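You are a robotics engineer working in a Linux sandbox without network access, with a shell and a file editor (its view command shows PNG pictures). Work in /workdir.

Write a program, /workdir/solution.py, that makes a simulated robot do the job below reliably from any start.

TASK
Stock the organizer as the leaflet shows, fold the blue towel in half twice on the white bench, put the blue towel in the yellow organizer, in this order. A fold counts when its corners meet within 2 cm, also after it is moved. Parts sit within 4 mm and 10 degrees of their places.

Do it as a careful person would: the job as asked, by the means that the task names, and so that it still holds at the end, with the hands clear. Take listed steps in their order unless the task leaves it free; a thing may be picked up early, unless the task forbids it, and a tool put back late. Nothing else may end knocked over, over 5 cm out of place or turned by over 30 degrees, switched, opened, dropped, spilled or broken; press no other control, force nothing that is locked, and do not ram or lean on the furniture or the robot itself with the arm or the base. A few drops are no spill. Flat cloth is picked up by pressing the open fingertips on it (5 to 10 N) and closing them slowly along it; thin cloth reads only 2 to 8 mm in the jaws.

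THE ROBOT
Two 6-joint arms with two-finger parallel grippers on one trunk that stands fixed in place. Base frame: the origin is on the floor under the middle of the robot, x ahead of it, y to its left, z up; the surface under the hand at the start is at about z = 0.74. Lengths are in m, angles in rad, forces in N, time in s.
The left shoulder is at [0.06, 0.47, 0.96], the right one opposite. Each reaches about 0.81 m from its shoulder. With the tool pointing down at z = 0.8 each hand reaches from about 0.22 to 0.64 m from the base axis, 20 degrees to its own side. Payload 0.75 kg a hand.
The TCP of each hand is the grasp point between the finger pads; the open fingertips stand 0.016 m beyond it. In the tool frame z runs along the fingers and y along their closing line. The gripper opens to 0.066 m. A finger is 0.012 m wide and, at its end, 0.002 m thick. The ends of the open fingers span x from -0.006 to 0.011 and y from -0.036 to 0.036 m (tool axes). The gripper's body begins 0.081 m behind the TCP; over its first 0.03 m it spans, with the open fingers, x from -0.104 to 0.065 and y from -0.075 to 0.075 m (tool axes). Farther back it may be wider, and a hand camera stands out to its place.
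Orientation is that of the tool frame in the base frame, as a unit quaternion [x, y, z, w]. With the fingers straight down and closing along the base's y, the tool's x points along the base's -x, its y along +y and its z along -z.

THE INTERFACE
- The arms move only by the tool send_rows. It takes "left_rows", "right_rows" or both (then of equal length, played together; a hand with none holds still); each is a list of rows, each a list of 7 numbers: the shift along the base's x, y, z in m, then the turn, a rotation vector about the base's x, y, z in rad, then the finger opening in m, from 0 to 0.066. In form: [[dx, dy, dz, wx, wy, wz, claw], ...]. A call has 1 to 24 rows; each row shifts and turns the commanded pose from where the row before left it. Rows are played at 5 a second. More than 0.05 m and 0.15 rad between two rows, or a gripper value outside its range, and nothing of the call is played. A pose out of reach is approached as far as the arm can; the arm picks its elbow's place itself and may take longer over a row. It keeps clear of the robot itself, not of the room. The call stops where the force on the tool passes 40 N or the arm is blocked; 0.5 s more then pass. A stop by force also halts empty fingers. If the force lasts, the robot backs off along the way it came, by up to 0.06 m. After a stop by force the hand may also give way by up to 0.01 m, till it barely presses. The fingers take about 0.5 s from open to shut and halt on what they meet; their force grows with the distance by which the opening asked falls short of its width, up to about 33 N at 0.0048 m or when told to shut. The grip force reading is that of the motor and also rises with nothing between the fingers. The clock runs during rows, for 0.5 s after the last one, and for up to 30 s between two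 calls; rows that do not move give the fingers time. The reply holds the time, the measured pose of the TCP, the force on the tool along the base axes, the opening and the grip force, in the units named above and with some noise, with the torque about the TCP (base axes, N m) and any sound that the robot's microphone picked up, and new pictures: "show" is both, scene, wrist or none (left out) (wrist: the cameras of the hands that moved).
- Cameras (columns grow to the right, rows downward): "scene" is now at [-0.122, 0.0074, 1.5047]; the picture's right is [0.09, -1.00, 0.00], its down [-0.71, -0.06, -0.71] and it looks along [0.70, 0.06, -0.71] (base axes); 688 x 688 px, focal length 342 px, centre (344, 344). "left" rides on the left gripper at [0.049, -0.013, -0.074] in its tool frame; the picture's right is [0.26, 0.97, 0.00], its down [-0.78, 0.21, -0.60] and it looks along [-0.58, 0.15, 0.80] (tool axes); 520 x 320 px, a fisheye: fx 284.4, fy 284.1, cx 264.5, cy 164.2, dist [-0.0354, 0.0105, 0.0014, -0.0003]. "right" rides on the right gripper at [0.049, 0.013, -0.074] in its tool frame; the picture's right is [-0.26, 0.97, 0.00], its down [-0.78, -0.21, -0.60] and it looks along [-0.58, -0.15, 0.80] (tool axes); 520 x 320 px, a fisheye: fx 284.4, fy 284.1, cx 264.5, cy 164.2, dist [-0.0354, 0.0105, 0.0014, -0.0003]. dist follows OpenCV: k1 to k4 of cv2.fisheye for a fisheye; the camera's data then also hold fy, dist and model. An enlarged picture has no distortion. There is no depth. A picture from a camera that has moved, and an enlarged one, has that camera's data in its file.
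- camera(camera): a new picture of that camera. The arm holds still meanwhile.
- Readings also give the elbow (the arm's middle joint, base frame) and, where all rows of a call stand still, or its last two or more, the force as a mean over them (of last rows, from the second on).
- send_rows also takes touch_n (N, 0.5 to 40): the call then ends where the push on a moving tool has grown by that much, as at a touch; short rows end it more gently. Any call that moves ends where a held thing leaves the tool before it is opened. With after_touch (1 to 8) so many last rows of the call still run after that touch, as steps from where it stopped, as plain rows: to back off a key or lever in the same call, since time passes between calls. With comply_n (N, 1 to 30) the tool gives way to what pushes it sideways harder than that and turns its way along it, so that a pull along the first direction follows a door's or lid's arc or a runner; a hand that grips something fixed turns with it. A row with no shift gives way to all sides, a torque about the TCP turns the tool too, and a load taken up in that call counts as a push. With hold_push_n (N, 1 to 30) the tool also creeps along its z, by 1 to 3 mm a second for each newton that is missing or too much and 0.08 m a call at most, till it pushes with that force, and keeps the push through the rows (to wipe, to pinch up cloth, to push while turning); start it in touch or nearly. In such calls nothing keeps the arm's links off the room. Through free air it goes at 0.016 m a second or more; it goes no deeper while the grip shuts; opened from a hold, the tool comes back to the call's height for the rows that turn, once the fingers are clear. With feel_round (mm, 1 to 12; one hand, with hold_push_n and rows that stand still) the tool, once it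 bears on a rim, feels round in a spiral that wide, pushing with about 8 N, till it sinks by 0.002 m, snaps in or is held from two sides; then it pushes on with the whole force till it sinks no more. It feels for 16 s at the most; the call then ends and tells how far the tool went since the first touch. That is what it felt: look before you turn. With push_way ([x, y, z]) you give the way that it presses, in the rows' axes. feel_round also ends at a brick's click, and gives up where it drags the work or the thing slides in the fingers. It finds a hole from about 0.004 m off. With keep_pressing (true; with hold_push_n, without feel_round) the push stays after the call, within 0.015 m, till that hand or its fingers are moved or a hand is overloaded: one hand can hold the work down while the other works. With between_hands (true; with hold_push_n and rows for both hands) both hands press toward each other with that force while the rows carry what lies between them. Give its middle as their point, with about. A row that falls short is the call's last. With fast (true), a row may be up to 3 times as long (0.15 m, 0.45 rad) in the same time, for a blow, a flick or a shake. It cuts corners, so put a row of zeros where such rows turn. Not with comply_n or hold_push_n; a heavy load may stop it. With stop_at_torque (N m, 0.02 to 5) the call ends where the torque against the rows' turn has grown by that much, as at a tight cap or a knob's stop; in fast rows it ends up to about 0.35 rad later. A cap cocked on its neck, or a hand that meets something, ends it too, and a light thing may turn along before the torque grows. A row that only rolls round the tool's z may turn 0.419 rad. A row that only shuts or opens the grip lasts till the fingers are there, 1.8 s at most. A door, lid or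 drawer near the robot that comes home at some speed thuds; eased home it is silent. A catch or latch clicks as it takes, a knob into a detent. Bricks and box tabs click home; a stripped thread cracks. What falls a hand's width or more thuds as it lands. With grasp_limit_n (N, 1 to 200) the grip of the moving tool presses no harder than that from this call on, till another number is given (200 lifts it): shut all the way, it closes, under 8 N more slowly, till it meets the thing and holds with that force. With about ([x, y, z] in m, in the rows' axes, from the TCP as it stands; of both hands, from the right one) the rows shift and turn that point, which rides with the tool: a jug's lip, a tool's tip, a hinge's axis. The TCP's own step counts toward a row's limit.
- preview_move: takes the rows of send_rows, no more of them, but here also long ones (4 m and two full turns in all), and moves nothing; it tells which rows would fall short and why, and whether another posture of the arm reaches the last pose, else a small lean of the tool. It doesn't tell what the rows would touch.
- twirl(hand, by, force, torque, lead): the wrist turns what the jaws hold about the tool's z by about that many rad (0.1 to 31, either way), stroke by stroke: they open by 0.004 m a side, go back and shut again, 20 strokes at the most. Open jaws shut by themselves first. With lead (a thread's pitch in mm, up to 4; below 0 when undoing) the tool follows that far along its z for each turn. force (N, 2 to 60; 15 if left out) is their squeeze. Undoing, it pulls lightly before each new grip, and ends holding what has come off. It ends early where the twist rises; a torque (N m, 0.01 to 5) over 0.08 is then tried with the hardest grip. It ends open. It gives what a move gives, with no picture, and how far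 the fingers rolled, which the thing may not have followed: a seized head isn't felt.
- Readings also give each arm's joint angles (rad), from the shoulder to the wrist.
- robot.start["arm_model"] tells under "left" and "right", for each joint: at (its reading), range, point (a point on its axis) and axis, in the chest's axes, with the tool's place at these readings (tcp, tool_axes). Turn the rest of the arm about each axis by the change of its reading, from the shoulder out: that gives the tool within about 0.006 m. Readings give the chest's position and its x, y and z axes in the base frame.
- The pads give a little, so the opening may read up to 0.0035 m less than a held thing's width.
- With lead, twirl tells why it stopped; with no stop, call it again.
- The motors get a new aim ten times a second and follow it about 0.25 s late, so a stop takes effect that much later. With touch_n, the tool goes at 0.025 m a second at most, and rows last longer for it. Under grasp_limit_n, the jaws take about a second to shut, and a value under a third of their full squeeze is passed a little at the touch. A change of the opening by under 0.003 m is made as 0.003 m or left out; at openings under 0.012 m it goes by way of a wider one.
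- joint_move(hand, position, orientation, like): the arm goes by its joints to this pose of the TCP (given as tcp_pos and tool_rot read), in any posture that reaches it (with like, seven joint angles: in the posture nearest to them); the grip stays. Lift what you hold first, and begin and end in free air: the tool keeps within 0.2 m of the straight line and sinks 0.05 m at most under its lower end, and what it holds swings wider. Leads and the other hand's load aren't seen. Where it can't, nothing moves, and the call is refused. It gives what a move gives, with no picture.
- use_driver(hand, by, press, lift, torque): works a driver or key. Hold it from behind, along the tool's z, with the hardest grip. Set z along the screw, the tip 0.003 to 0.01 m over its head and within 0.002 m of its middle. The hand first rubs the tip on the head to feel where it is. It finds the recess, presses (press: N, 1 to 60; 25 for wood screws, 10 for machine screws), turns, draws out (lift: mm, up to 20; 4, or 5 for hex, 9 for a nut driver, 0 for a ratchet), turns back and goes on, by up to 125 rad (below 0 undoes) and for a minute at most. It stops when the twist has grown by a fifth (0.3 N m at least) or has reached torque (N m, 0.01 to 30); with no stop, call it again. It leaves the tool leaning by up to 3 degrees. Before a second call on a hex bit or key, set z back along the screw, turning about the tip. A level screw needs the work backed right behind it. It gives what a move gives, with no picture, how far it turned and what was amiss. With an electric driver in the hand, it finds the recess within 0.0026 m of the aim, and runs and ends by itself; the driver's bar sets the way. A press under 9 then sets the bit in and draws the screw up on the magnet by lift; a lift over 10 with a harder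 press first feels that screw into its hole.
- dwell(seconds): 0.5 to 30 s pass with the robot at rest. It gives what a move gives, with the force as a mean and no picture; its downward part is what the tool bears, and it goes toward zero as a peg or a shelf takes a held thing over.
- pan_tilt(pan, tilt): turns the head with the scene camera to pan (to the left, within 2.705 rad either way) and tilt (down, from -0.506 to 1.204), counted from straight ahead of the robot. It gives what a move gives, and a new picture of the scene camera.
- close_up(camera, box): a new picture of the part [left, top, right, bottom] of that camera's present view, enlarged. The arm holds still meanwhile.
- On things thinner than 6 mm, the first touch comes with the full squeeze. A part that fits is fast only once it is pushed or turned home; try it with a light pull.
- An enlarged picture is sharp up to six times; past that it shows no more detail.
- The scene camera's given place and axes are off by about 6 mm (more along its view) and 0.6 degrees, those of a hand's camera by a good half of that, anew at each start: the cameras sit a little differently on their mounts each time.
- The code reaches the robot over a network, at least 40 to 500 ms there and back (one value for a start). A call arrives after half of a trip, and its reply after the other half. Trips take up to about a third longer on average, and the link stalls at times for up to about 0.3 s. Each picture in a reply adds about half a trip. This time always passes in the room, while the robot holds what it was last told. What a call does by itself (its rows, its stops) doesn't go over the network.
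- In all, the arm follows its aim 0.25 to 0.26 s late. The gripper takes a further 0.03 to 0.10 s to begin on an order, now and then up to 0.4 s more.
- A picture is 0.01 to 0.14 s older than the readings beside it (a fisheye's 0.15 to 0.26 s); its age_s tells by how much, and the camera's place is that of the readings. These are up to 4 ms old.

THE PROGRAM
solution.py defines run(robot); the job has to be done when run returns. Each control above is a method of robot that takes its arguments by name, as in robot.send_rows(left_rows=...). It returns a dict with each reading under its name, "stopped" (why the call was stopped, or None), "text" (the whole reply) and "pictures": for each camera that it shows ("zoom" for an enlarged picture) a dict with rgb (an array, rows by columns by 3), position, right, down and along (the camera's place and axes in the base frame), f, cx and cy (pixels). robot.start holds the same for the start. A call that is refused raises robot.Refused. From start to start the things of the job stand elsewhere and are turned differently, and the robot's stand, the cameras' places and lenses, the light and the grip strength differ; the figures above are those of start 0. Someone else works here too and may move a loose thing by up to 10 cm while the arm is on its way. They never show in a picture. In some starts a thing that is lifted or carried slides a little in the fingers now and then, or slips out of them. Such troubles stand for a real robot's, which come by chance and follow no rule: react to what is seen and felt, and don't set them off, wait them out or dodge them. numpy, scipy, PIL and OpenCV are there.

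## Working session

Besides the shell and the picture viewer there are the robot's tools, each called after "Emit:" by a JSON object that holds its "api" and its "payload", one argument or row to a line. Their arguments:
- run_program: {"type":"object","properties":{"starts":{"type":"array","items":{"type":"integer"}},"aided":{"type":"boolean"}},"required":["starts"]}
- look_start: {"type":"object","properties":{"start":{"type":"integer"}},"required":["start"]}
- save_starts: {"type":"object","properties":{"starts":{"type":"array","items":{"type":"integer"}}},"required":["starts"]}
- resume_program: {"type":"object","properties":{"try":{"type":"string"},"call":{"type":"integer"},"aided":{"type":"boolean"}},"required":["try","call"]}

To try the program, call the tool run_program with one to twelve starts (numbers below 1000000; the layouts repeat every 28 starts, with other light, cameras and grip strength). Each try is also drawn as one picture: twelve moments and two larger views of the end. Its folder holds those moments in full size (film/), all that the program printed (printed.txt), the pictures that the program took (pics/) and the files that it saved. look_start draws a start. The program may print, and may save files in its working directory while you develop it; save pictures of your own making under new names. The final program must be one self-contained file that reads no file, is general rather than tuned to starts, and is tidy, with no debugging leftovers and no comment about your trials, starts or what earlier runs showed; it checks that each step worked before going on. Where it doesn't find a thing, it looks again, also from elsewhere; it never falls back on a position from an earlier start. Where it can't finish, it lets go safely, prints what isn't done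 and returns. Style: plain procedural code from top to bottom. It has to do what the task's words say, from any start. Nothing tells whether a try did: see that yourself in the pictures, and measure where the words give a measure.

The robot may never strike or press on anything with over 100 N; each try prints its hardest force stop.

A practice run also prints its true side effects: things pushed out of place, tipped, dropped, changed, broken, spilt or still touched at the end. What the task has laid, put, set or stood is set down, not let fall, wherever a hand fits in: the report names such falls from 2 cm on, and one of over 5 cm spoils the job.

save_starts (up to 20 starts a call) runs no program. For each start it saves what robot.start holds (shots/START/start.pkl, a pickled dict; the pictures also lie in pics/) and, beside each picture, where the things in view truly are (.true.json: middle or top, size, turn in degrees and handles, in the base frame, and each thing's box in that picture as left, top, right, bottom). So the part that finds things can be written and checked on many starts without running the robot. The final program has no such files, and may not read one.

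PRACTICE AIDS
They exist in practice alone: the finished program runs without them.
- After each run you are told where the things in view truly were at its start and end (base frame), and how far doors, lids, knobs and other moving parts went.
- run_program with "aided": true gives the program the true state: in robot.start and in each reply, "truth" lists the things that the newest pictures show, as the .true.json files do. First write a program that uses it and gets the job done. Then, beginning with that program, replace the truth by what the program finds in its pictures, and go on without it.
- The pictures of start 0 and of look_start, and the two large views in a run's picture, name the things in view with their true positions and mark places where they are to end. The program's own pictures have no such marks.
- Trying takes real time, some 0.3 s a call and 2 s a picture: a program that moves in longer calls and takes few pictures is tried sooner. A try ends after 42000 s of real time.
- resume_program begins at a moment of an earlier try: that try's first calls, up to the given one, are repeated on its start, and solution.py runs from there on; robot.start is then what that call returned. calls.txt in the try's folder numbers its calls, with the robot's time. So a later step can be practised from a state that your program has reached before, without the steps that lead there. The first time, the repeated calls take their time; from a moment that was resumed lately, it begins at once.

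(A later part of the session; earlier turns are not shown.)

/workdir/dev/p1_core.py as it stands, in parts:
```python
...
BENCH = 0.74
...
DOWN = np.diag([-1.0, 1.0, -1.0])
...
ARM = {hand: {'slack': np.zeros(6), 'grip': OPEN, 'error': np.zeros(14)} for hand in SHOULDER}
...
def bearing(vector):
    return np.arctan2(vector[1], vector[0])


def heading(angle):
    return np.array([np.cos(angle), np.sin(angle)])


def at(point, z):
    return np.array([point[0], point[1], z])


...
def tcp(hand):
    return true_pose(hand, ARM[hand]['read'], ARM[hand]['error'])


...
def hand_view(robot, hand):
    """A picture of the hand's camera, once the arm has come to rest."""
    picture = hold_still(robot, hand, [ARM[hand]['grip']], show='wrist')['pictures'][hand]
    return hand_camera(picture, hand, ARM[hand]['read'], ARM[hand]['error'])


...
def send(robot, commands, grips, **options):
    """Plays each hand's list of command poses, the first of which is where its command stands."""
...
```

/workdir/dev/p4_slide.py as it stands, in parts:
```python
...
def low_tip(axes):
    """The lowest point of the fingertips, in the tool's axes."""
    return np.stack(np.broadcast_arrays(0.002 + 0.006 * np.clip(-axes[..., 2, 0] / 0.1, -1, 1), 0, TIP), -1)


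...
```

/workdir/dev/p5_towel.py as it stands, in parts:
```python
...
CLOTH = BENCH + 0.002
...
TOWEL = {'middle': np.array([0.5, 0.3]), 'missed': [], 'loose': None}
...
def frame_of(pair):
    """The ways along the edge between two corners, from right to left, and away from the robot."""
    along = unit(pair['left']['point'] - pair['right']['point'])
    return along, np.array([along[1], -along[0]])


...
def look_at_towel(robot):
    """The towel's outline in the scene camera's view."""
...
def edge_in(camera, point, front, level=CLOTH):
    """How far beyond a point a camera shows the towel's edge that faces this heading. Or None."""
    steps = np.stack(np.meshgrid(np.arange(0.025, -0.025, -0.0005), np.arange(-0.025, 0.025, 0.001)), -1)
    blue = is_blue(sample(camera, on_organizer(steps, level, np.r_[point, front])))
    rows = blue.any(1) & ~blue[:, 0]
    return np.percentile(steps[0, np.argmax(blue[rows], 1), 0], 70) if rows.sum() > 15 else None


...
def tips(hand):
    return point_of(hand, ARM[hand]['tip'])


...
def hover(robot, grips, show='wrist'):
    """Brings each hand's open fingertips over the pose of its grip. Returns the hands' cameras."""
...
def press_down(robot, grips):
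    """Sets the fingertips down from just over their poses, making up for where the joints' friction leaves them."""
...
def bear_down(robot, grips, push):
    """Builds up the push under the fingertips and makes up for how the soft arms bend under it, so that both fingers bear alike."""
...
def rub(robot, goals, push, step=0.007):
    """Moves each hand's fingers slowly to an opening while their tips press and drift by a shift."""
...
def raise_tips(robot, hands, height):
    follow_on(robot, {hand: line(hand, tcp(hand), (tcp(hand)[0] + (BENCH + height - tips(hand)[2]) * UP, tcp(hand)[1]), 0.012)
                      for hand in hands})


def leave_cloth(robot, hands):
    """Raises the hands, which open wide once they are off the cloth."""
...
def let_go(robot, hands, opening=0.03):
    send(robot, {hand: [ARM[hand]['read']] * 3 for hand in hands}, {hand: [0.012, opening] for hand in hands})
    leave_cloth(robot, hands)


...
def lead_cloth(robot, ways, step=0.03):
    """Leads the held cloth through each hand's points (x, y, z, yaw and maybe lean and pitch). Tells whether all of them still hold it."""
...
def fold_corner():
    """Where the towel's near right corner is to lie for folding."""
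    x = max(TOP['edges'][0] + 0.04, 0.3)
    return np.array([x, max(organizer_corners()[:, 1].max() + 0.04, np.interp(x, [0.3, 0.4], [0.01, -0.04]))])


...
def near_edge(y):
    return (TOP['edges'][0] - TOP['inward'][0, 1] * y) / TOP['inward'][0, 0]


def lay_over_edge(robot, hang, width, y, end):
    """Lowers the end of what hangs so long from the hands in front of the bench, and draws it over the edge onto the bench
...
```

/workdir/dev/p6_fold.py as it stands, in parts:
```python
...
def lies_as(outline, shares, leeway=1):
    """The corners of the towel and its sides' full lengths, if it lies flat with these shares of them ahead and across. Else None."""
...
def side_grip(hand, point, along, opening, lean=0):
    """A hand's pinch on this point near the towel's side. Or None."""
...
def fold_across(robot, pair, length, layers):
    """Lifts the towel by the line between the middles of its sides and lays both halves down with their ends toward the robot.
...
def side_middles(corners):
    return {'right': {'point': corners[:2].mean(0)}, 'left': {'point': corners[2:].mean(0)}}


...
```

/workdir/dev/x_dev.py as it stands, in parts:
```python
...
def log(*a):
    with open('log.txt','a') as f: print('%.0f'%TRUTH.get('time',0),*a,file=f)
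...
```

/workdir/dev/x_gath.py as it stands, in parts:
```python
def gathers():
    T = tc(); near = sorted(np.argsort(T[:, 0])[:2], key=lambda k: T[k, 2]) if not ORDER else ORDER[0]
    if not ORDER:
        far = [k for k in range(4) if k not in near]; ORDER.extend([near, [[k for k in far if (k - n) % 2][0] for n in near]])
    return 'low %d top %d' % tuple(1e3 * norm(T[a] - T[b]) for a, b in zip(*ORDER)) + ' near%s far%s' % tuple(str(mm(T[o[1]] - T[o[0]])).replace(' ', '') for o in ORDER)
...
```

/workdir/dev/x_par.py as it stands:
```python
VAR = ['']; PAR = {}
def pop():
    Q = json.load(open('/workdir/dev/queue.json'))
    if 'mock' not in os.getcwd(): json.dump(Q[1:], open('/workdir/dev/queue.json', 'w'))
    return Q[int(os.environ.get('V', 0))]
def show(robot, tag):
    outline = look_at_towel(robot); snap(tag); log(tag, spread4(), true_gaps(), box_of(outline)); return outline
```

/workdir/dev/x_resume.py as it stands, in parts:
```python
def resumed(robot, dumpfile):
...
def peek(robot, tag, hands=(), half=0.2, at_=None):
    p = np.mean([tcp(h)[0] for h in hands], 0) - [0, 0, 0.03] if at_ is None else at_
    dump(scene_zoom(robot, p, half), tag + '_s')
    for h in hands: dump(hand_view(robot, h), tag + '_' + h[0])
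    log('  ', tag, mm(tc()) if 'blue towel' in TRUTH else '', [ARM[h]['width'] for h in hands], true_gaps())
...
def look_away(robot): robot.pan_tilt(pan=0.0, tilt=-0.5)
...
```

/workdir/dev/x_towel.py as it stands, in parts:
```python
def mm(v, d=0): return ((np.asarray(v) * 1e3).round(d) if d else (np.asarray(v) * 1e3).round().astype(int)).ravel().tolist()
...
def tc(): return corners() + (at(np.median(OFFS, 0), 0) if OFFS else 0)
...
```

```bash
cd /workdir; for r in 087 092 093 094; do echo == $r; cat runs/${r}_start2/log.txt | cut -c1-190 | head -n 42; done; cat dev/x_resume.py
```

```text
== 087
190 VARIANT 
190    fit [1, 0.5] ([164, 294, 166, 297], [1, 2, 6, 3], [1], [239, -3])
190 low 294 top 293 near[-2,1,1] far[-3,4,1]
196   zip 0.012 low 294 top 293 near[-2,1,1] far[-3,4,1]
198     down ([1, -2, -2], [-9, -9, 2])
207     rubbed ([388, 10, 740], 0.0036)
209    zc [237, 138, 742, 530, 150, 742, 532, 147, 741, 239, 139, 741] [0.0034] 1-2[-2,3,1] 0-3[-2,-1,1]
209     low 293 top 293 near[-2,-1,1] far[-2,3,1]
216   SLOW 6.2 time: 215.6 | left_tcp_pos: [0.3888, 0.0056, 0.7572] | left_tool_rot: [0.713, 0.701, 0.019, 0.023] | left_wrist_force: [4.9, -7.5, 0.2] | left_mean force: [5.39, -7.35, -0.46]
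219   zip 0.05 low 296 top 294 near[-1,-2,1] far[-3,3,1]
222     down ([1, -2, -3], [-7, -5, -3])
230     rubbed ([388, 49, 741], 0.0043)
232    zc [242, 115, 742, 524, 125, 742, 527, 123, 742, 243, 116, 741] [0.0041] 2-1[3,-2,0] 0-3[-1,-1,1]
232     low 284 top 282 near[-1,-1,1] far[-3,2,0]
237   zip 0.09 low 295 top 294 near[-3,-1,1] far[-4,3,0]
240     down ([2, -1, -2], [-11, -4, -2])
248     rubbed ([391, 90, 741], 0.0048)
251    zc [258, 137, 743, 511, 121, 742, 515, 119, 741, 259, 137, 741] [0.0036] 1-2[-4,2,1] 0-3[-1,0,2]
251     low 256 top 253 near[-1,0,2] far[-4,2,1]
258    side edge left [-22] [386, 147]
258    side edge right [17] [386, -13]
258   final low 290 top 287 near[-1,0,2] far[-4,2,1]
261     down ([1, -3, -1], [-9, -7, 7]) ([3, 3, 1], [11, -4, -2])
270     rubbed ([387, 124, 742], 0.0025) ([394, 7, 744], 0.0048)
272     closed ('left', 0.0025, 'c1[117,-14,-3]') ('right', 0.0029, 'c1[110,108,-1]')
272     low 255 top 247 near[-1,-1,1] far[-9,5,2]
272    middle 2 [-2, -21, 6] [4, 16, 4] [0.16, 0.72] [123] [160]
274    pinched [253, 115, 742, 500, 110, 743, 509, 105, 741, 254, 116, 741] [0.0025, 0.0029] 1-2[-9,5,2] 0-3[-1,-1,1]
276     span [130] [133] 0.0025
276    hang [352, 144, 786, 421, 99, 783, 412, 80, 763, 388, 132, 765] [] 1-2[9,19,20] 3-2[-24,52,2] 0-3[-36,12,21] 1-3[33,-33,18]
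282    gap [183, 177, 712, 256, 127, 741, 239, 98, 755, 205, 166, 692] [] 2-1[-17,-29,14] 0-3[-22,11,20]
284    landed [285, 169, 742, 313, 135, 741, 287, 115, 741, 276, 164, 741] [] 0-1[-28,34,1] 2-1[-26,-20,0] 3-1[-37,29,0] 0-2[-2,54,1] 3-2[-11,49,0] 0-3[9,5,1]
292 TOP 0 F2 0.29 [279, 168, 742, 310, 135, 741, 285, 116, 741, 272, 164, 741]
292 F2 MAX 52 0-1[-31,33,1] 2-1[-25,-19,0] 3-1[-38,29,0] 0-2[-6,52,1] 3-2[-13,48,0] 0-3[7,4,1] (array([0.3674, 0.0783]), 0.20192450284957886, 0.166038379073143, np.float64(1.6950837745372112
== 092
190 VARIANT open2=0.05,push2=14,li=0.02,ri=0.016
190    fit [1, 0.5] ([164, 294, 166, 297], [1, 2, 6, 3], [1], [239, -3])
190 low 294 top 293 near[-2,1,1] far[-3,4,1]
196    side edge left [-1] [380, 168]
196    side edge right [0] [380, 4]
196   final low 294 top 293 near[-2,1,1] far[-3,4,1]
198     down ([5, -6, -1], [-19, -16, -1]) ([4, 2, 1], [12, -7, -8])
198     bear ([5, -6, -1], [16], array([-4.8,  6. ,  8.2])) ([4, 2, 1], [-7], array([ -7.6, -11.1,  12.6]))
200     bear ([4, -5, -1], [5], array([ 0.8,  0.5, 15.5])) ([4, 3, 1], [-3], array([ 4.7,  4.7, 12.5]))
202     bear ([5, -5, -1], [0], array([-5.1,  5.2, 18.1])) ([5, 3, 0], [-2], array([-6. , -5.3, 16.8]))
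207     rubbed ([382, 140, 741], 0.0028) ([386, 24, 743], 0.0029)
208     closed ('left', 0.0027, 'c1[120,28,-2]') ('right', 0.0029, 'c0[-128,135,-2]')
208     low 268 top 247 near[-1,-1,1] far[-22,7,-3]
208    middle 2 [-2, -28, 4] [-2, 19, 4] [0.16, 0.72] [118] [165]
210    pinched [249, 157, 742, 497, 168, 742, 519, 161, 744, 250, 158, 741] [0.0027, 0.0029] 2-1[22,-7,2] 0-3[-1,-1,1]
213     span [134] [134] 0.0022
213    hang [361, 160, 765, 387, 161, 765, 422, 125, 742, 328, 133, 741] [] 1-0[26,1,0] 1-2[-35,36,23] 0-3[33,27,24] 1-3[59,28,24]
218    gap [216, 173, 695, 245, 179, 741, 267, 106, 751, 210, 135, 666] [] 1-0[29,6,46] 0-3[6,38,29]
220    landed [279, 164, 741, 283, 162, 741, 307, 105, 741, 252, 117, 746] [] 1-0[4,-2,0] 2-0[28,-59,0] 3-0[-27,-47,5] 2-1[24,-57,0] 3-1[-31,-45,5] 3-2[-55,12,5]
228 TOP 0 F2 0.28 [281, 166, 741, 291, 165, 741, 307, 105, 741, 250, 120, 741]
228 F2 MAX 66 1-0[10,-1,0] 2-0[26,-61,0] 3-0[-31,-46,0] 2-1[16,-60,0] 3-1[-41,-45,0] 3-2[-57,15,0] (array([0.3475, 0.0818]), 0.18964838981628418, 0.17631039023399353, np.float64(0.0386838754
== 093
190 VARIANT open2=0.062,push2=25,li=0.02,ri=0.016
190    fit [1, 0.5] ([164, 294, 166, 297], [1, 2, 6, 3], [1], [239, -3])
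190 low 294 top 293 near[-2,1,1] far[-3,4,1]
196    side edge left [-1] [380, 168]
196    side edge right [0] [380, 4]
196   final low 294 top 293 near[-2,1,1] far[-3,4,1]
198     down ([4, -4, -1], [-9, -17, 1]) ([3, 2, 1], [11, -5, -1])
198     bear ([4, -4, -1], [17], array([-7. ,  8. ,  8.3])) ([3, 2, 1], [-5], array([ -8.1, -10.9,  12.5]))
200     bear ([3, -4, -1], [3], array([ 9.1, -7.3, 21.9])) ([2, 0, 1], [-3], array([ 5.1,  7.2, 16.6]))
202   STOP row 5 (left hand): the held thing left the tool; the commanded pose is  [2.1, -1.7, 3.2] [1.0, 1.2, 1.1]
206   STOP row 8 (right hand): the held thing left the tool; the commanded pose is [0.7, -0.9, 5.4] [1.8, 2.0, 0.4]
212     rubbed ([410, 118, 741], 0.0032) ([408, 60, 744], 0.0063)
213     closed ('left', 0.0031, 'c1[86,50,-1]') ('right', 0.0062, 'c1[88,114,-3]')
213     low 226 top 207 near[-3,1,2] far[-22,3,-1]
213    middle 2 [28, -48, 2] [25, 53, 4] [0.16, 0.72] [64] [165]
215    pinched [286, 150, 743, 493, 170, 741, 515, 167, 742, 288, 150, 741] [0.0031, 0.0062] 2-1[22,-3,1] 0-3[-2,0,2]
218   STOP row 6 (right hand): the held thing left the tool; the commanded pose is [0.2, -0.5, 0.1] [-5.9, -5.3, 0.4]
220     span [137] [134] 0.0031
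220    hang [375, 195, 764, 425, 171, 775, 386, 199, 762, 380, 193, 759] [] 1-0[50,-24,11] 0-2[-11,-4,2] 1-2[39,-28,13] 0-3[-5,2,5] 1-3[45,-22,16] 2-3[6,6,3]
== 094
190 VARIANT 
190    fit [1, 0.5] ([164, 294, 166, 297], [1, 2, 6, 3], [1], [239, -3])
190 low 294 top 293 near[-2,1,1] far[-3,4,1]
197     down ([4, -6, -2], [-10, -10, -2])
197     bear ([4, -6, -2], [10], array([-10.6,  12.8,   7. ]))
199     bear ([4, -7, -2], [8], array([ 6.5, -6.1, 15.9]))
200     bear ([4, -7, -2], [3], array([-4.7,  6.3, 12.9]))
204   STOP row 7 (left hand): the held thing left the tool; the commanded pose is  [-0.3, -1.2, 1.5] [-0.1, 0.4, -1.4]
204     shut ([4, -7, -2], 0.0074, array([-0.3, -1.2,  1.5]))
205     closed ('left', 0.0022, 'c0[-128,80,-13]')
205     low 287 top 254 near[18,6,0] far[-15,1,0]
206    pinched [257, 162, 742, 511, 170, 743, 526, 168, 743, 239, 156, 742] [0.0022] 3-0[-18,-6,0] 2-1[15,-2,0]
209    hang [360, 111, 756, 364, 133, 759, 529, 144, 743, 238, 114, 742] [0.0022] 1-0[4,22,3]
214    gap [161, 134, 693, 162, 140, 697, 375, 159, 741, 231, 118, 738] [] 1-0[1,6,4]
217    landed [275, 142, 741, 276, 139, 741, 437, 168, 741, 297, 108, 741] [] 1-0[1,-3,0] 3-0[22,-34,0] 3-1[21,-31,0]
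225 TOP 0 F2 0.23 [265, 149, 742, 267, 145, 741, 436, 167, 741, 295, 108, 741]
225 F2 MAX 171 0-1[-2,4,1] 3-1[28,-37,0] 0-3[-30,41,1] (array([0.3749, 0.102 ]), 0.1779169738292694, 0.17234031856060028, np.float64(0.4099975114012793))

def resumed(robot, dumpfile):
    note(robot.start); note(robot.dwell(seconds=0.5))
    A,S,V=pickle.load(open('/workdir/cache/cal%d.pkl'%start_no(),'rb')); SCENE.update(S)
    for h in ARM: ARM[h]['error']=A[h]['error']; ARM[h]['fingers']=A[h]['fingers']; ARM[h]['grip']=min(ARM[h]['width'],OPEN)
    SCENE['picture']=note(robot.camera(camera='scene'))['pictures']['scene']
    D=pickle.load(open('/workdir/runs/'+dumpfile,'rb')); TOP.update(D['top']); ORGANIZER.update(D['org']); LEAFLET.update(D['leaf'])
    WHITE.update(scene=white_of(SCENE['bench']), left=white_of(V['left']), right=white_of(V['right']))
    OFFS.append((D['tc'][0]-np.array(D['truth']['own_corners'])[0])[:2]); TOWEL['middle']=D['tc'].mean(0)[:2]
    for n in NIPPLES: n.update(state='seated', middle=seat_of(n), axis=UP)
    TOP['towel'] = False; TOP['heights'] = widened(height_map(), 0.012)
def peek(robot, tag, hands=(), half=0.2, at_=None):
    p = np.mean([tcp(h)[0] for h in hands], 0) - [0, 0, 0.03] if at_ is None else at_
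    dump(scene_zoom(robot, p, half), tag + '_s')
    for h in hands: dump(hand_view(robot, h), tag + '_' + h[0])
    log('  ', tag, mm(tc()) if 'blue towel' in TRUTH else '', [ARM[h]['width'] for h in hands], true_gaps())
def tell(robot, corner, tag, hands):
    def rel(p): return str(mm((p[:2] - corner[:2]) @ rot_z(corner[2])[:2, :2]) + mm(p[2] - BENCH)).replace(' ', '')
    dump(scene_zoom(robot, on_organizer((-0.06, -0.07), CLOTH + 0.02, corner), 0.17), tag + '_s')
    for h in hands: dump(hand_view(robot, h), tag + '_' + h[0])
    log('      ' + tag, *[rel(tips(h)) for h in ARM if 'tip' in ARM[h]], '|', *[rel(p) for p in (tc() if 'blue towel' in TRUTH else [])])
def spread4():
    if 'blue towel' not in TRUTH: return ''
    T = tc(); return 'MAX %d' % (1e3 * norm(T[:, None] - T).max())
def from_above(robot, outline, tag, hand='left'):
    middle = at(box_of(outline)[0], CLOTH); yaw = bearing(middle - SHOULDER[hand]); axes = tool(yaw, -0.3)
    mount = ARM[hand]['camera']; position = middle + [0, 0, 0.27] - 0.08 * at(heading(yaw), 0) - axes @ mount['pos']
    while not reaches(hand, position, axes) and position[0] > 0.2:
        position = position - 0.01 * at(heading(yaw), 0); axes = rot(-0.035 * at(heading(yaw + np.pi / 2), 0)) @ axes
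    move(robot, hand, position, axes, 0.048, grip=OPEN); dump(hand_view(robot, hand), tag + '_above')
def look_away(robot): robot.pan_tilt(pan=0.0, tilt=-0.5)
def corner_dumps(robot, tag):
    if 'blue towel' not in TRUTH: return
    T = tc(); done = []
    for p in T[np.argsort(T[:, 2])]:
        if any(norm(p - q) < 0.1 for q in done): continue
        done.append(p); dump(scene_zoom(robot, at(p[:2] + 0.02 * unit(TOWEL['middle'] - p[:2]), CLOTH), 0.065), tag)
def pair_gap():
    T = tc(); D = norm(T[:, None] - T) + np.eye(4); return D.min(1).max()
def inspect(robot, point, inward, tag, hands, side=False):
    for hand in hands:
        mount = ARM[hand]['camera']; P = at(point + 0.012 * heading(inward), CLOTH + 0.004); out = bearing(P - SHOULDER[hand]); opts = []
        for yaw in out + np.arange(-2.2, 2.21, 0.2):
            for lean in np.arange(-0.3, 0.71, 0.1):
                axes = tool(yaw, lean); pos = P - axes @ (mount['pos'] + 0.155 * rays(mount, np.array([264., 85])))
                if reaches(hand, pos, axes, 0.57) and pos[2] > BENCH + 0.06: opts.append((0.3 * abs(wrap(yaw - inward)) + abs(lean + 0.1), pos, axes))
        if not opts: continue
        _, pos, axes = min(opts, key=lambda o: o[0])
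        move_through(robot, hand, [(at(pos, 0.9), axes), (pos, axes)], 0.048, grip=OPEN); dump(hand_view(robot, hand), tag + '_top')
        for k, (yaw, lean) in enumerate(((inward + 0.5, 0.85), (inward, 0.5)) if side else ()):
            axes = tool(yaw, lean); pos = at(point - 0.03 * heading(yaw), BENCH + 0.04)
            if reaches(hand, pos, axes): move(robot, hand, pos, axes, 0.048); dump(hand_view(robot, hand), tag + '_low%d' % k)
            else: log('   no low view', k)
        return
```

```bash
cd /workdir; cat > dev/e45.py <<'EOF'
def lead_edge(robot, stations, width, y, step=0.03):
    return lead_cloth(robot, {'left': [[x, y, BENCH + z, -np.pi / 2] for x, z in stations]}, step)
def run(robot):
    v = VAR[0] = pop(); PAR.update(src='085_start2/top04.pkl', o=0.05, p=8, zip=(0.012, 0.046, 0.08), d=-0.003, step=0.007, last=None)
    PAR.update(eval('dict(%s)' % v)); resumed(robot, PAR['src']); log('VARIANT', v)
    corners, sides = lies_as(look_at_towel(robot), [1, 0.5], 1.5); log(gathers())
    pair = side_middles(corners); along, ahead = frame_of(pair); length = sides[0]
    for k, d in enumerate(PAR['zip']):
        last = k == len(PAR['zip']) - 1
        grips = {'left': side_grip('left', pair['right']['point'] + d * along + PAR['d'] * ahead, along, last and PAR['last'] or PAR['o'])}
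        hover(robot, grips, None)
        press_down(robot, grips)
        rub(robot, {'left': (0, (0, 0))}, PAR['p'] + 3 * (k == 0), PAR['step'])
        raise_tips(robot, ['left'], 0.014 if last else 0.009)
        peek(robot, 'zc', ['left'] if last else [], at_=tips('left'), half=0.18); log('   ', d, gathers(), ARM['left']['width'])
        if not last: let_go(robot, ['left'], PAR['o'])
    hang = length / 2 - 0.005; y = fold_corner()[1] + d; end = near_edge(y) + 0.03 + hang
    lead_cloth(robot, {'left': [[*tips('left')[:2], BENCH + z, ARM['left']['yaw']] for z in (0.04, hang + 0.015)]}, 0.025)
    peek(robot, 'hang', ['left'], at_=at(tips('left')[:2], 0.83), half=0.18)
    lay_over_edge(robot, hang, 0, y, end)
    peek(robot, 'landed', at_=np.array([end - 0.08, y, 0.75]), half=0.18)
    send(robot, {'left': [(share * at([0.012, 0], 0.004), DOWN) for share in (0, 0.2, 0.6, 1, 1)]}, {'left': [0.012, 0.035, 0.05, 0.06]})
    leave_cloth(robot, ['left']); TOWEL['middle'] = np.array([end - length / 4, y])
    show(robot, 'F2')
    look_away(robot)
EOF
cat dev/x_par.py dev/b.sh; echo '[""]' > dev/queue.json; dev/b.sh e45.py
```

```text
VAR = ['']; PAR = {}
def pop():
    Q = json.load(open('/workdir/dev/queue.json'))
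    if 'mock' not in os.getcwd(): json.dump(Q[1:], open('/workdir/dev/queue.json', 'w'))
    return Q[int(os.environ.get('V', 0))]
def show(robot, tag):
    outline = look_at_towel(robot); snap(tag); log(tag, spread4(), true_gaps(), box_of(outline)); return outline
#!/bin/bash
# b.sh expfile... : build solution.py from the parts + dev helpers + experiment
cd /workdir; cat dev/p[0-8]_*.py dev/x_*.py > solution.py; for f in "$@"; do cat dev/$f >> solution.py; done
```

Emit:
{"api": "resume_program", "payload": {
  "try": "085_start2",
  "call": 94,
  "aided": true
}}

```text
start 2: the program ran to its end; ended at 265 s after 40 calls; force stops 0; side effects: none; picture: runs/095_start2/film.png
truly, at the start (base frame, m): yellow organizer middle [0.496, -0.048, 0.755], turned -92.0 degrees; brass pipe nipple middle [0.428, -0.571, 0.759], turned -101.0 degrees; brass pipe nipple middle [0.574, -0.489, 0.765], turned -70.0 degrees; brass pipe nipple middle [0.501, -0.33, 0.772], turned 42.0 degrees; brass pipe nipple middle [0.412, -0.303, 0.778], turned -93.0 degrees; brass pipe nipple middle [0.498, -0.497, 0.784], turned -75.0 degrees; brass pipe nipple middle [0.469, -0.414, 0.791], turned -71.0 degrees; black pipe nipple middle [0.575, -0.31, 0.759], turned -9.0 degrees; black pipe nipple middle [0.295, -0.163, 0.765], turned -162.0 degrees; black pipe nipple middle [0.402, -0.382, 0.772], turned 151.0 degrees; black pipe nipple middle [0.494, -0.55, 0.778], turned 115.0 degrees; black pipe nipple middle [0.408, -0.444, 0.784], turned 148.0 degrees; black pipe nipple middle [0.682, -0.489, 0.791], turned -122.0 degrees; blue towel middle [0.528, 0.185, 0.757], its own corners [[0.49, 0.174, 0.741], [0.49, 0.097, 0.776], [0.531, 0.08, 0.779], [0.66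, 0.287, 0.741]], 37% lying open; white bench top [0.595, 0.015, 0.74], turned -90.0 degrees; yellow organizer top [0.551, -0.05, 0.744], turned -92.0 degrees
truly, at the end (base frame, m): yellow organizer middle [0.504, -0.237, 0.755], turned -84.0 degrees; brass pipe nipple middle [0.574, -0.489, 0.765], turned -70.0 degrees; brass pipe nipple middle [0.505, -0.376, 0.772], turned 28.0 degrees; brass pipe nipple middle [0.423, -0.384, 0.778], turned -96.0 degrees; brass pipe nipple middle [0.498, -0.497, 0.784], turned -75.0 degrees; brass pipe nipple middle [0.469, -0.414, 0.791], turned -71.0 degrees; black pipe nipple middle [0.583, -0.37, 0.759], turned -18.0 degrees; black pipe nipple middle [0.295, -0.163, 0.765], turned -162.0 degrees; black pipe nipple middle [0.4, -0.39, 0.772], turned 144.0 degrees; black pipe nipple middle [0.494, -0.55, 0.778], turned 115.0 degrees; black pipe nipple middle [0.408, -0.444, 0.784], turned 148.0 degrees; black pipe nipple middle [0.682, -0.489, 0.791], turned -122.0 degrees; blue towel middle [0.351, 0.083, 0.757], its own corners [[0.312, 0.181, 0.741], [0.327, 0.134, 0.744], [0.433, 0.089, 0.741], [0.248, 0.119, 0.741]], 27% lying open; white bench top [0.595, 0.015, 0.74], turned -90.0 degrees
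```

```bash
cd /workdir; cut -c1-200 runs/095_start2/log.txt; python3 dev/mm.py 095 4 400 2:zc_s 2:zc_l 2:hang_s 2:hang_l 2:gap_s 2:landed_s 2>&1 | tail -n 3
```

```text
190 VARIANT 
190    fit [1, 0.5] ([164, 294, 166, 297], [1, 2, 6, 3], [1], [239, -3])
190 low 294 top 293 near[-2,1,1] far[-3,4,1]
197     down ([3, -5, -2], [-8, -12, -4])
207     rubbed ([392, 2, 741], 0.0062)
208    zc [238, 131, 743, 529, 156, 742, 532, 153, 741, 240, 132, 741] [] 1-2[-3,3,1] 0-3[-2,-1,2]
208     0.012 low 292 top 292 near[-2,-1,2] far[-3,3,1] 0.0055
214   SLOW 6.4 time: 213.9 | left_tcp_pos: [0.3927, -0.0017, 0.757] | left_tool_rot: [0.713, 0.7, 0.016, 0.039] | left_wrist_force: [11.4, -14.4, 0.0] | left_mean force: [13.41, -18.67, -0.55] | left_
219     down ([0, -2, -2], [-5, -6, -7])
224     rubbed ([384, 46, 740], 0.0021)
224    zc [244, 140, 743, 528, 124, 743, 535, 123, 741, 244, 140, 741] [] 1-2[-7,1,2] 0-3[0,0,2]
224     0.046 low 291 top 284 near[0,0,2] far[-7,1,2] 0.0021
231     down ([1, -1, -2], [-10, -7, -2])
240     rubbed ([387, 78, 741], 0.0064)
243    zc [255, 143, 742, 513, 146, 743, 541, 139, 744, 257, 144, 741] [0.002] 2-1[28,-7,1] 0-3[-2,-1,1]
243     0.08 low 284 top 258 near[-2,-1,1] far[-28,7,-1] 0.002
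246    hang [383, 158, 772, 400, 143, 765, 522, 97, 744, 254, 122, 741] [0.002] 0-1[-17,15,7]
251    gap [205, 160, 699, 256, 141, 760, 382, 99, 743, 236, 125, 741] [] 3-0[31,-35,42] 1-3[20,16,19]
254    landed [304, 178, 744, 320, 133, 744, 426, 88, 741, 241, 118, 741] [] 1-0[16,-45,0]
262 TOP 0 F2 0.27 [306, 180, 741, 321, 133, 744, 427, 88, 741, 242, 118, 741]
262 F2 MAX 187 1-0[15,-47,3] (array([0.3504, 0.0986]), 0.2051546275615692, 0.1736443191766739, np.float64(0.19500897213564344))
```

View /workdir/view/a.png

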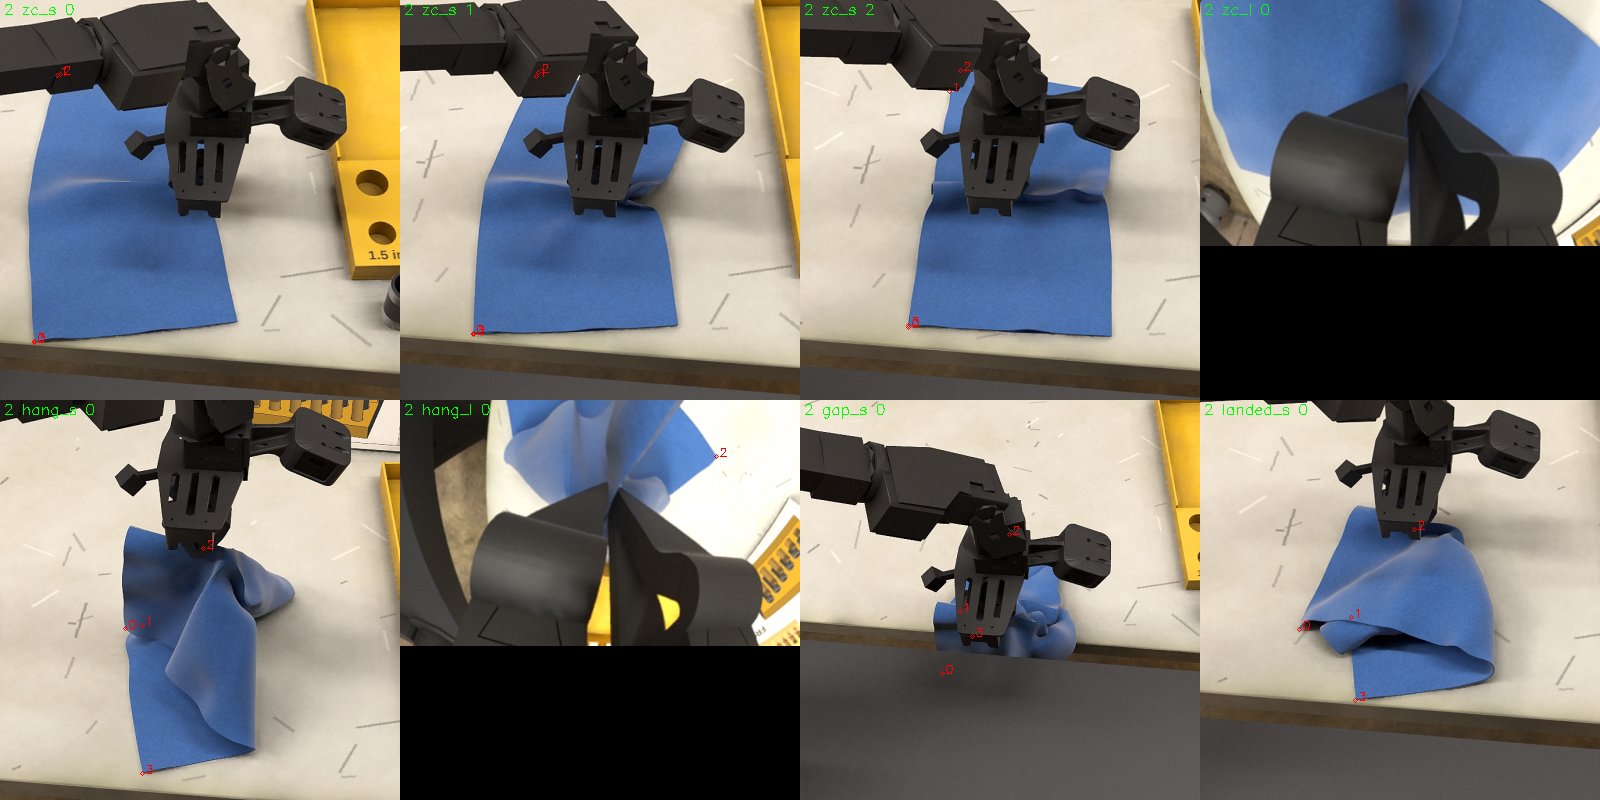

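```bash
cd /workdir; cat > dev/e46.py <<'EOF'
def shut_on(robot, grips, push, step=0.007):
    press_down(robot, grips)
    for _ in range(3):
        widest = max(min(ARM[hand]['width'], grip['opening']) for hand, grip in grips.items())
        if widest > 0.02: bear_down(robot, grips, push)
        count = int(widest / step) + 1
        reply = send(robot, {hand: [ARM[hand]['read']] * (count + 1) for hand in grips},
                     {hand: np.linspace(min(ARM[hand]['width'], grip['opening']), 0, count + 1)[1:] for hand, grip in grips.items()})
        for hand in grips: ARM[hand]['slack'][1] = 1
        log('    shut', *[(mm(tcp(hand)[0] - grip['pose'][0]), ARM[hand]['width'], ARM[hand]['force']) for hand, grip in grips.items()])
        if not reply['stopped']: break
        for hand in grips: ARM[hand]['grip'] = min(ARM[hand]['width'], grips[hand]['opening'])
    for hand in grips: ARM[hand]['grip'] = 0
def gather(robot, grips, layers):
    along = heading(grips['right']['yaw']); ahead = np.array([along[1], -along[0]])
    before = tc().mean(0)[:2]; log('  first', gathers())
    shut_on(robot, {'right': dict(grips['right'], opening=PAR['ro'])}, PAR['rp'])
    raise_tips(robot, ['right'], PAR['rz'])
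    peek(robot, 'seed', ['left'], at_=at(before - [0, 0.06], CLOTH), half=0.18); log('   ', gathers(), mm(tc().mean(0)[:2] - before))
    point = grips['left']['pose'][0] + grips['left']['pose'][1] @ low_tip(grips['left']['pose'][1])
    shift = (tc().mean(0)[:2] - before) @ ahead * ahead
    beyond = edge_in(hand_view(robot, 'left'), point[:2] + shift + PAR['li'] * along, bearing(along), BENCH + 0.005)
    shift = shift + (beyond or 0) * along; log('    shift', mm(shift))
    left = {'left': dict(grips['left'], pose=(grips['left']['pose'][0] + at(shift, 0), grips['left']['pose'][1]))}
    shut_on(robot, left, PAR['push2'])
    raise_tips(robot, ['left'], 0.014); log('   ', gathers(), ARM['left']['width'], ARM['right']['width'])
    return all(map(holds_cloth, ARM))
def inset(hand, layers): return PAR['li'] if hand == 'left' else PAR['ri']
def run(robot):
    v = VAR[0] = pop(); PAR.update(src='085_start2/top04.pkl', open2=0.05, ro=0.05, rp=12, rz=0.012, push2=14, li=0.02, ri=0.014)
    PAR.update(eval('dict(%s)' % v)); resumed(robot, PAR['src']); log('VARIANT', v)
    corners, sides = lies_as(look_at_towel(robot), [1, 0.5], 1.5); log(gathers())
    pair = side_middles(corners)
    for h in ARM: pair[h]['point'] += PAR.get('d' + h[0], -0.006) * frame_of(pair)[1]
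    if fold_across(robot, pair, sides[0], 2): show(robot, 'F2')
    look_away(robot)
EOF
echo '[""]' > dev/queue.json; dev/b.sh e46.py; grep -n "def send" -A42 dev/p1_core.py; grep -n "def low_tip" -A8 dev/p4_slide.py; grep -n "def tool" -A6 dev/p1_core.py
```

```text
256:def send(robot, commands, grips, **options):
257-    """Plays each hand's list of command poses, the first of which is where its command stands."""
258-    rows = {hand: [] for hand in commands}
259-    for k in range(1, len(next(iter(commands.values())))):
260-        steps = {hand: np.r_[poses[k][0] - poses[k - 1][0], turn_between(poses[k - 1][1], poses[k][1])]
261-                 for hand, poses in commands.items()}
262-        parts = int(max(max(norm(s[:3]) / 0.049, norm(s[3:]) / 0.147) for s in steps.values()) / (3 if 'fast' in options else 1)) + 1
263-        if 'fast' in options and parts > 1: log('      SPLIT row', parts, [mm(s) for s in steps.values()])  #dev
264-        for hand, step in steps.items():
265-            rows[hand] += [[*map(float, step / parts), float(grips[hand][k - 1])]] * parts
266-    count = len(next(iter(rows.values())))
267-    for first in range(0, count, 24):
268-        asked = {hand + '_rows': rows[hand][first:first + 24] for hand in rows}
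269-        asked.update({name: value for name, value in options.items() if name != 'show' or first + 24 >= count})
270-        reply = note(robot.send_rows(**asked))
271-        for hand in rows:
272-            ARM[hand]['grip'] = asked[hand + '_rows'][-1][6]
273-        if reply['stopped']:
274-            break
275-    return reply
276-
277-
278-def follow(robot, paths, grip=None, **options):
279-    """Moves each hand through its true poses, with the command leading the joints by their friction."""
280-    count = max(map(len, paths.values()))
281-    commands, grips = {}, {}
282-    for hand, path in paths.items():
283-        arm = ARM[hand]
284-        q = inverse(hand, *arm['read'])
285-        commands[hand] = [forward(hand, q + lead(q, arm['slack']))]
286-        for pose in path + path[-1:] * (count - len(path)):
287-            before, q = q, read_joints(hand, pose)
288-            arm['slack'] = np.clip(arm['slack'] + (q - before) / 0.0015, -1, 1)
289-            commands[hand].append(forward(hand, q + lead(q, arm['slack'])))
290-        grips[hand] = np.broadcast_to(arm['grip'] if grip is None else grip, count)
291-    return send(robot, commands, grips, **options)
292-
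293-
294-def move(robot, hand, position, axes, step=0.035, **options):
295-    return follow(robot, {hand: line(hand, tcp(hand), (np.array(position, float), axes), step)}, **options)
296-
297-
298-def move_through(robot, hand, poses, step=0.035, **options):
14:def low_tip(axes):
15-    """The lowest point of the fingertips, in the tool's axes."""
16-    return np.stack(np.broadcast_arrays(0.002 + 0.006 * np.clip(-axes[..., 2, 0] / 0.1, -1, 1), 0, TIP), -1)
17-
18-
19-def strain(hand, positions, axes):
20-    return np.maximum(norm(positions - HAND * axes[..., 2] - SHOULDER[hand]) - EASY_REACH, 0)
21-
22-
66:def tool(yaw, tilt=0.0):
67-    """Fingers down, closing across the heading yaw, their tips tilted toward that heading."""
68-    return rot_z(yaw) @ rot_y(-tilt) @ DOWN
69-
70-
71-def turn_between(a, b):
72-    return Rotation.from_matrix(b @ a.T).as_rotvec()
```

Emit:
{"api": "resume_program", "payload": {
  "try": "085_start2",
  "call": 94,
  "aided": true
}}

```text
start 2: the program ran to its end; ended at 253 s after 38 calls; force stops 0; side effects: none; picture: runs/096_start2/film.png
truly, at the start (base frame, m): yellow organizer middle [0.496, -0.048, 0.755], turned -92.0 degrees; brass pipe nipple middle [0.428, -0.571, 0.759], turned -101.0 degrees; brass pipe nipple middle [0.574, -0.489, 0.765], turned -70.0 degrees; brass pipe nipple middle [0.501, -0.33, 0.772], turned 42.0 degrees; brass pipe nipple middle [0.412, -0.303, 0.778], turned -93.0 degrees; brass pipe nipple middle [0.498, -0.497, 0.784], turned -75.0 degrees; brass pipe nipple middle [0.469, -0.414, 0.791], turned -71.0 degrees; black pipe nipple middle [0.575, -0.31, 0.759], turned -9.0 degrees; black pipe nipple middle [0.295, -0.163, 0.765], turned -162.0 degrees;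 black pipe nipple middle [0.402, -0.382, 0.772], turned 151.0 degrees; black pipe nipple middle [0.494, -0.55, 0.778], turned 115.0 degrees; black pipe nipple middle [0.408, -0.444, 0.784], turned 148.0 degrees; black pipe nipple middle [0.682, -0.489, 0.791], turned -122.0 degrees; blue towel middle [0.528, 0.185, 0.757], its own corners [[0.49, 0.174, 0.741], [0.49, 0.097, 0.776], [0.531, 0.08, 0.779], [0.66, 0.287, 0.741]], 37% lying open; white bench top [0.595, 0.015, 0.74], turned -90.0 degrees; yellow organizer top [0.551, -0.05, 0.744], turned -92.0 degrees
truly, at the end (base frame, m): yellow organizer middle [0.504, -0.237, 0.755], turned -84.0 degrees; brass pipe nipple middle [0.574, -0.489, 0.765], turned -70.0 degrees; brass pipe nipple middle [0.505, -0.376, 0.772], turned 28.0 degrees; brass pipe nipple middle [0.423, -0.384, 0.778], turned -96.0 degrees; brass pipe nipple middle [0.498, -0.497, 0.784], turned -75.0 degrees; brass pipe nipple middle [0.469, -0.414, 0.791], turned -71.0 degrees; black pipe nipple middle [0.583, -0.37, 0.759], turned -18.0 degrees; black pipe nipple middle [0.295, -0.163, 0.765], turned -162.0 degrees; black pipe nipple middle [0.4, -0.39, 0.772], turned 144.0 degrees; black pipe nipple middle [0.494, -0.55, 0.778], turned 115.0 degrees; black pipe nipple middle [0.408, -0.444, 0.784], turned 148.0 degrees; black pipe nipple middle [0.682, -0.489, 0.791], turned -122.0 degrees; blue towel middle [0.34, 0.064, 0.752], its own corners [[0.291, 0.168, 0.742], [0.293, 0.18, 0.741], [0.361, 0.083, 0.741], [0.238, 0.007, 0.738]], 30% lying open; white bench top [0.595, 0.015, 0.74], turned -90.0 degrees; yellow organizer top [0.558, -0.231, 0.744], turned -84.0 degrees
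```

```bash
cd /workdir; cut -c1-200 runs/096_start2/log.txt; python3 dev/mm.py 096 4 400 2:seed_s 2:seed_l 2:pinched_s 2:pinched_l 2:pinched_r 2:hang_s 2:gap_s 2:landed_s 2>&1 | tail -n 3
```

```text
190 VARIANT 
190    fit [1, 0.5] ([164, 294, 166, 297], [1, 2, 6, 3], [1], [239, -3])
190 low 294 top 293 near[-2,1,1] far[-3,4,1]
196    side edge left [-1] [380, 168]
196    side edge right [0] [380, 4]
196   first low 294 top 293 near[-2,1,1] far[-3,4,1]
198     down ([3, 2, 1], [8, -5, -2])
198     bear ([3, 2, 1], [-5], array([-7.8, -9.8, 11.2]))
200     bear ([4, 3, 1], [-4], array([7.4, 8.6, 9.4]))
201     bear ([5, 3, 1], [-2], array([-8.2, -7.2, 18.3]))
208     shut ([5, 4, 1], 0.0069, array([-2. , -3. , 19.1]))
211    seed [240, 137, 742, 529, 156, 742, 532, 154, 741, 241, 139, 741] [0.0496] 1-2[-3,2,1] 0-3[-1,-2,1]
211     low 291 top 289 near[-1,-2,1] far[-3,2,1] [2, -20]
212     shift [2, -12]
214     down ([0, -3, -1], [-10, -9, 3])
214     bear ([0, -3, -1], [9], array([-0.6,  2.6, 10.4]))
216     bear ([-1, -2, -2], [0], array([ 8.9, -6. , 15.7]))
218   STOP row 3 (left hand): the held thing left the tool; the commanded pose is  [1.8, -2.3, 2.1] [1.1, 1.9, 0.2]
218     shut ([-2, -2, -1], 0.0316, array([ 1.8, -2.3,  2.1]))
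218     bear ([-2, -2, -1], [-3], array([ 1.8, -2.3,  2.1]))
219     bear ([-1, -2, -1], [14], array([ 8.9, -6.7, 17.3]))
221     bear ([-1, -2, -1], [5], array([-5.9,  5.8, 16.4]))
222     bear ([-1, -2, -1], [-3], array([-5.7,  5.7, 19.6]))
229     shut ([1, -2, -2], 0.0055, array([-3.4,  3.3, 19.3]))
230     low 283 top 251 near[13,10,1] far[-19,7,-3] 0.0022 0.002
230    middle 2 [-3, -30, 2] [2, 12, 5] [0.16, 0.72] [122] [165]
233    pinched [250, 144, 742, 500, 170, 742, 519, 163, 745, 237, 134, 742] [0.0022, 0.002] 3-0[-13,-10,0] 2-1[19,-7,3]
235     span [131] [136] 0.0022
235    hang [360, 156, 771, 376, 173, 769, 450, 119, 741, 285, 8, 742] [] 0-1[-16,-17,2]
240    gap [198, 165, 700, 239, 173, 701, 309, 73, 741, 158, -2, 629] [] 1-0[41,8,1]
243    landed [284, 164, 743, 284, 177, 741, 356, 81, 741, 236, -3, 742] [] 0-1[0,-13,2]
250 TOP 0 F2 0.3 [285, 167, 742, 287, 179, 741, 355, 82, 741, 232, 6, 738]
250 F2 MAX 181 0-1[-2,-12,1] (array([0.3326, 0.0774]), 0.20682071149349213, 0.18665450811386108, np.float64(1.4553854446371681))
```

View /workdir/view/a.png

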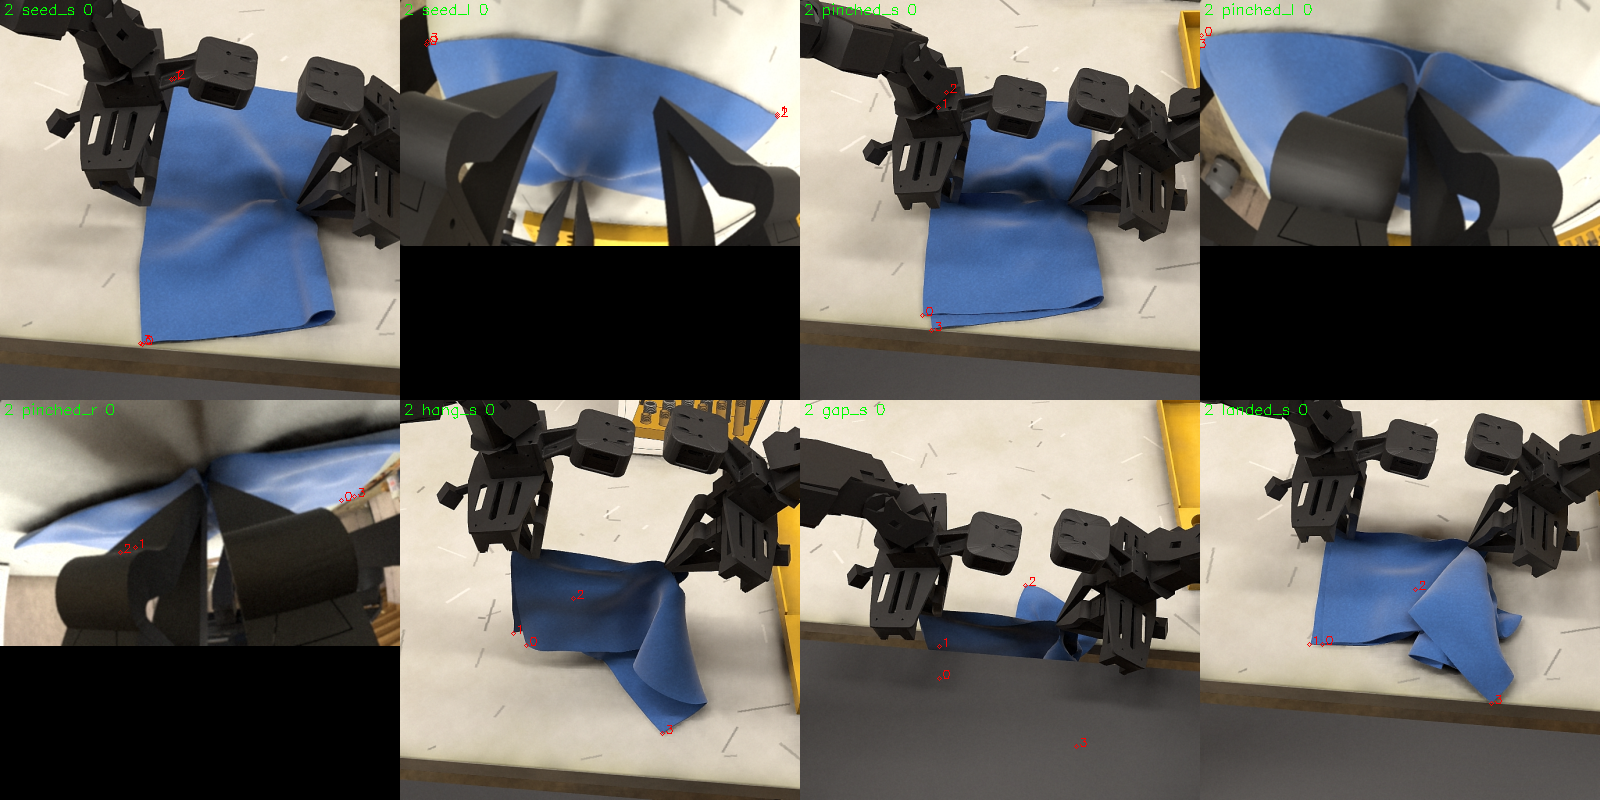

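```bash
cd /workdir; python3 - <<'EOF'
import re
s=open('dev/e46.py').read()
s=s.replace("    return all(map(holds_cloth, ARM))","    if ARM['left']['width'] < PAR.get('thin', 0.003):\n        peek(robot, 'pinched', list(ARM)); look_away(robot); raise SystemExit\n    return all(map(holds_cloth, ARM))")
s=s.replace("def run(robot):\n","def run(robot):\n    try: go(robot)\n    except SystemExit: pass\ndef go(robot):\n")
s=s.replace("log('   ', gathers(), mm(tc().mean(0)[:2] - before))","log('   ', gathers(), mm(tc().mean(0)[:2] - before), ARM['right']['width'])")
open('dev/e46.py','w').write(s)
EOF
echo '["ri=0.003,li=0.035,rz=0.025"]' > dev/queue.json; dev/b.sh e46.py
```

```text
(no output)
```

Emit:
{"api": "resume_program", "payload": {
  "try": "085_start2",
  "call": 94,
  "aided": true
}}

```text
start 2: the program ran to its end; ended at 224 s after 21 calls; force stops 0; side effects: shop towel is still touched; picture: runs/097_start2/film.png
truly, at the start (base frame, m): yellow organizer middle [0.496, -0.048, 0.755], turned -92.0 degrees; brass pipe nipple middle [0.428, -0.571, 0.759], turned -101.0 degrees; brass pipe nipple middle [0.574, -0.489, 0.765], turned -70.0 degrees; brass pipe nipple middle [0.501, -0.33, 0.772], turned 42.0 degrees; brass pipe nipple middle [0.412, -0.303, 0.778], turned -93.0 degrees; brass pipe nipple middle [0.498, -0.497, 0.784], turned -75.0 degrees; brass pipe nipple middle [0.469, -0.414, 0.791], turned -71.0 degrees; black pipe nipple middle [0.575, -0.31, 0.759], turned -9.0 degrees; black pipe nipple middle [0.295, -0.163, 0.765], turned -162.0 degrees; black pipe nipple middle [0.402, -0.382, 0.772], turned 151.0 degrees; black pipe nipple middle [0.494, -0.55, 0.778], turned 115.0 degrees; black pipe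 nipple middle [0.408, -0.444, 0.784], turned 148.0 degrees; black pipe nipple middle [0.682, -0.489, 0.791], turned -122.0 degrees; blue towel middle [0.528, 0.185, 0.757], its own corners [[0.49, 0.174, 0.741], [0.49, 0.097, 0.776], [0.531, 0.08, 0.779], [0.66, 0.287, 0.741]], 37% lying open; white bench top [0.595, 0.015, 0.74], turned -90.0 degrees; yellow organizer top [0.551, -0.05, 0.744], turned -92.0 degrees
truly, at the end (base frame, m): yellow organizer middle [0.504, -0.237, 0.755], turned -84.0 degrees; brass pipe nipple middle [0.574, -0.489, 0.765], turned -70.0 degrees; brass pipe nipple middle [0.505, -0.376, 0.772], turned 28.0 degrees; blue towel middle [0.386, 0.085, 0.744], its own corners [[0.264, 0.151, 0.742], [0.496, 0.176, 0.742], [0.523, 0.167, 0.745], [0.24, 0.144, 0.742]], 46% lying open; white bench top [0.595, 0.015, 0.74], turned -90.0 degrees; leaflet middle [0.797, -0.116, 0.873], turned -91.0 degrees
```

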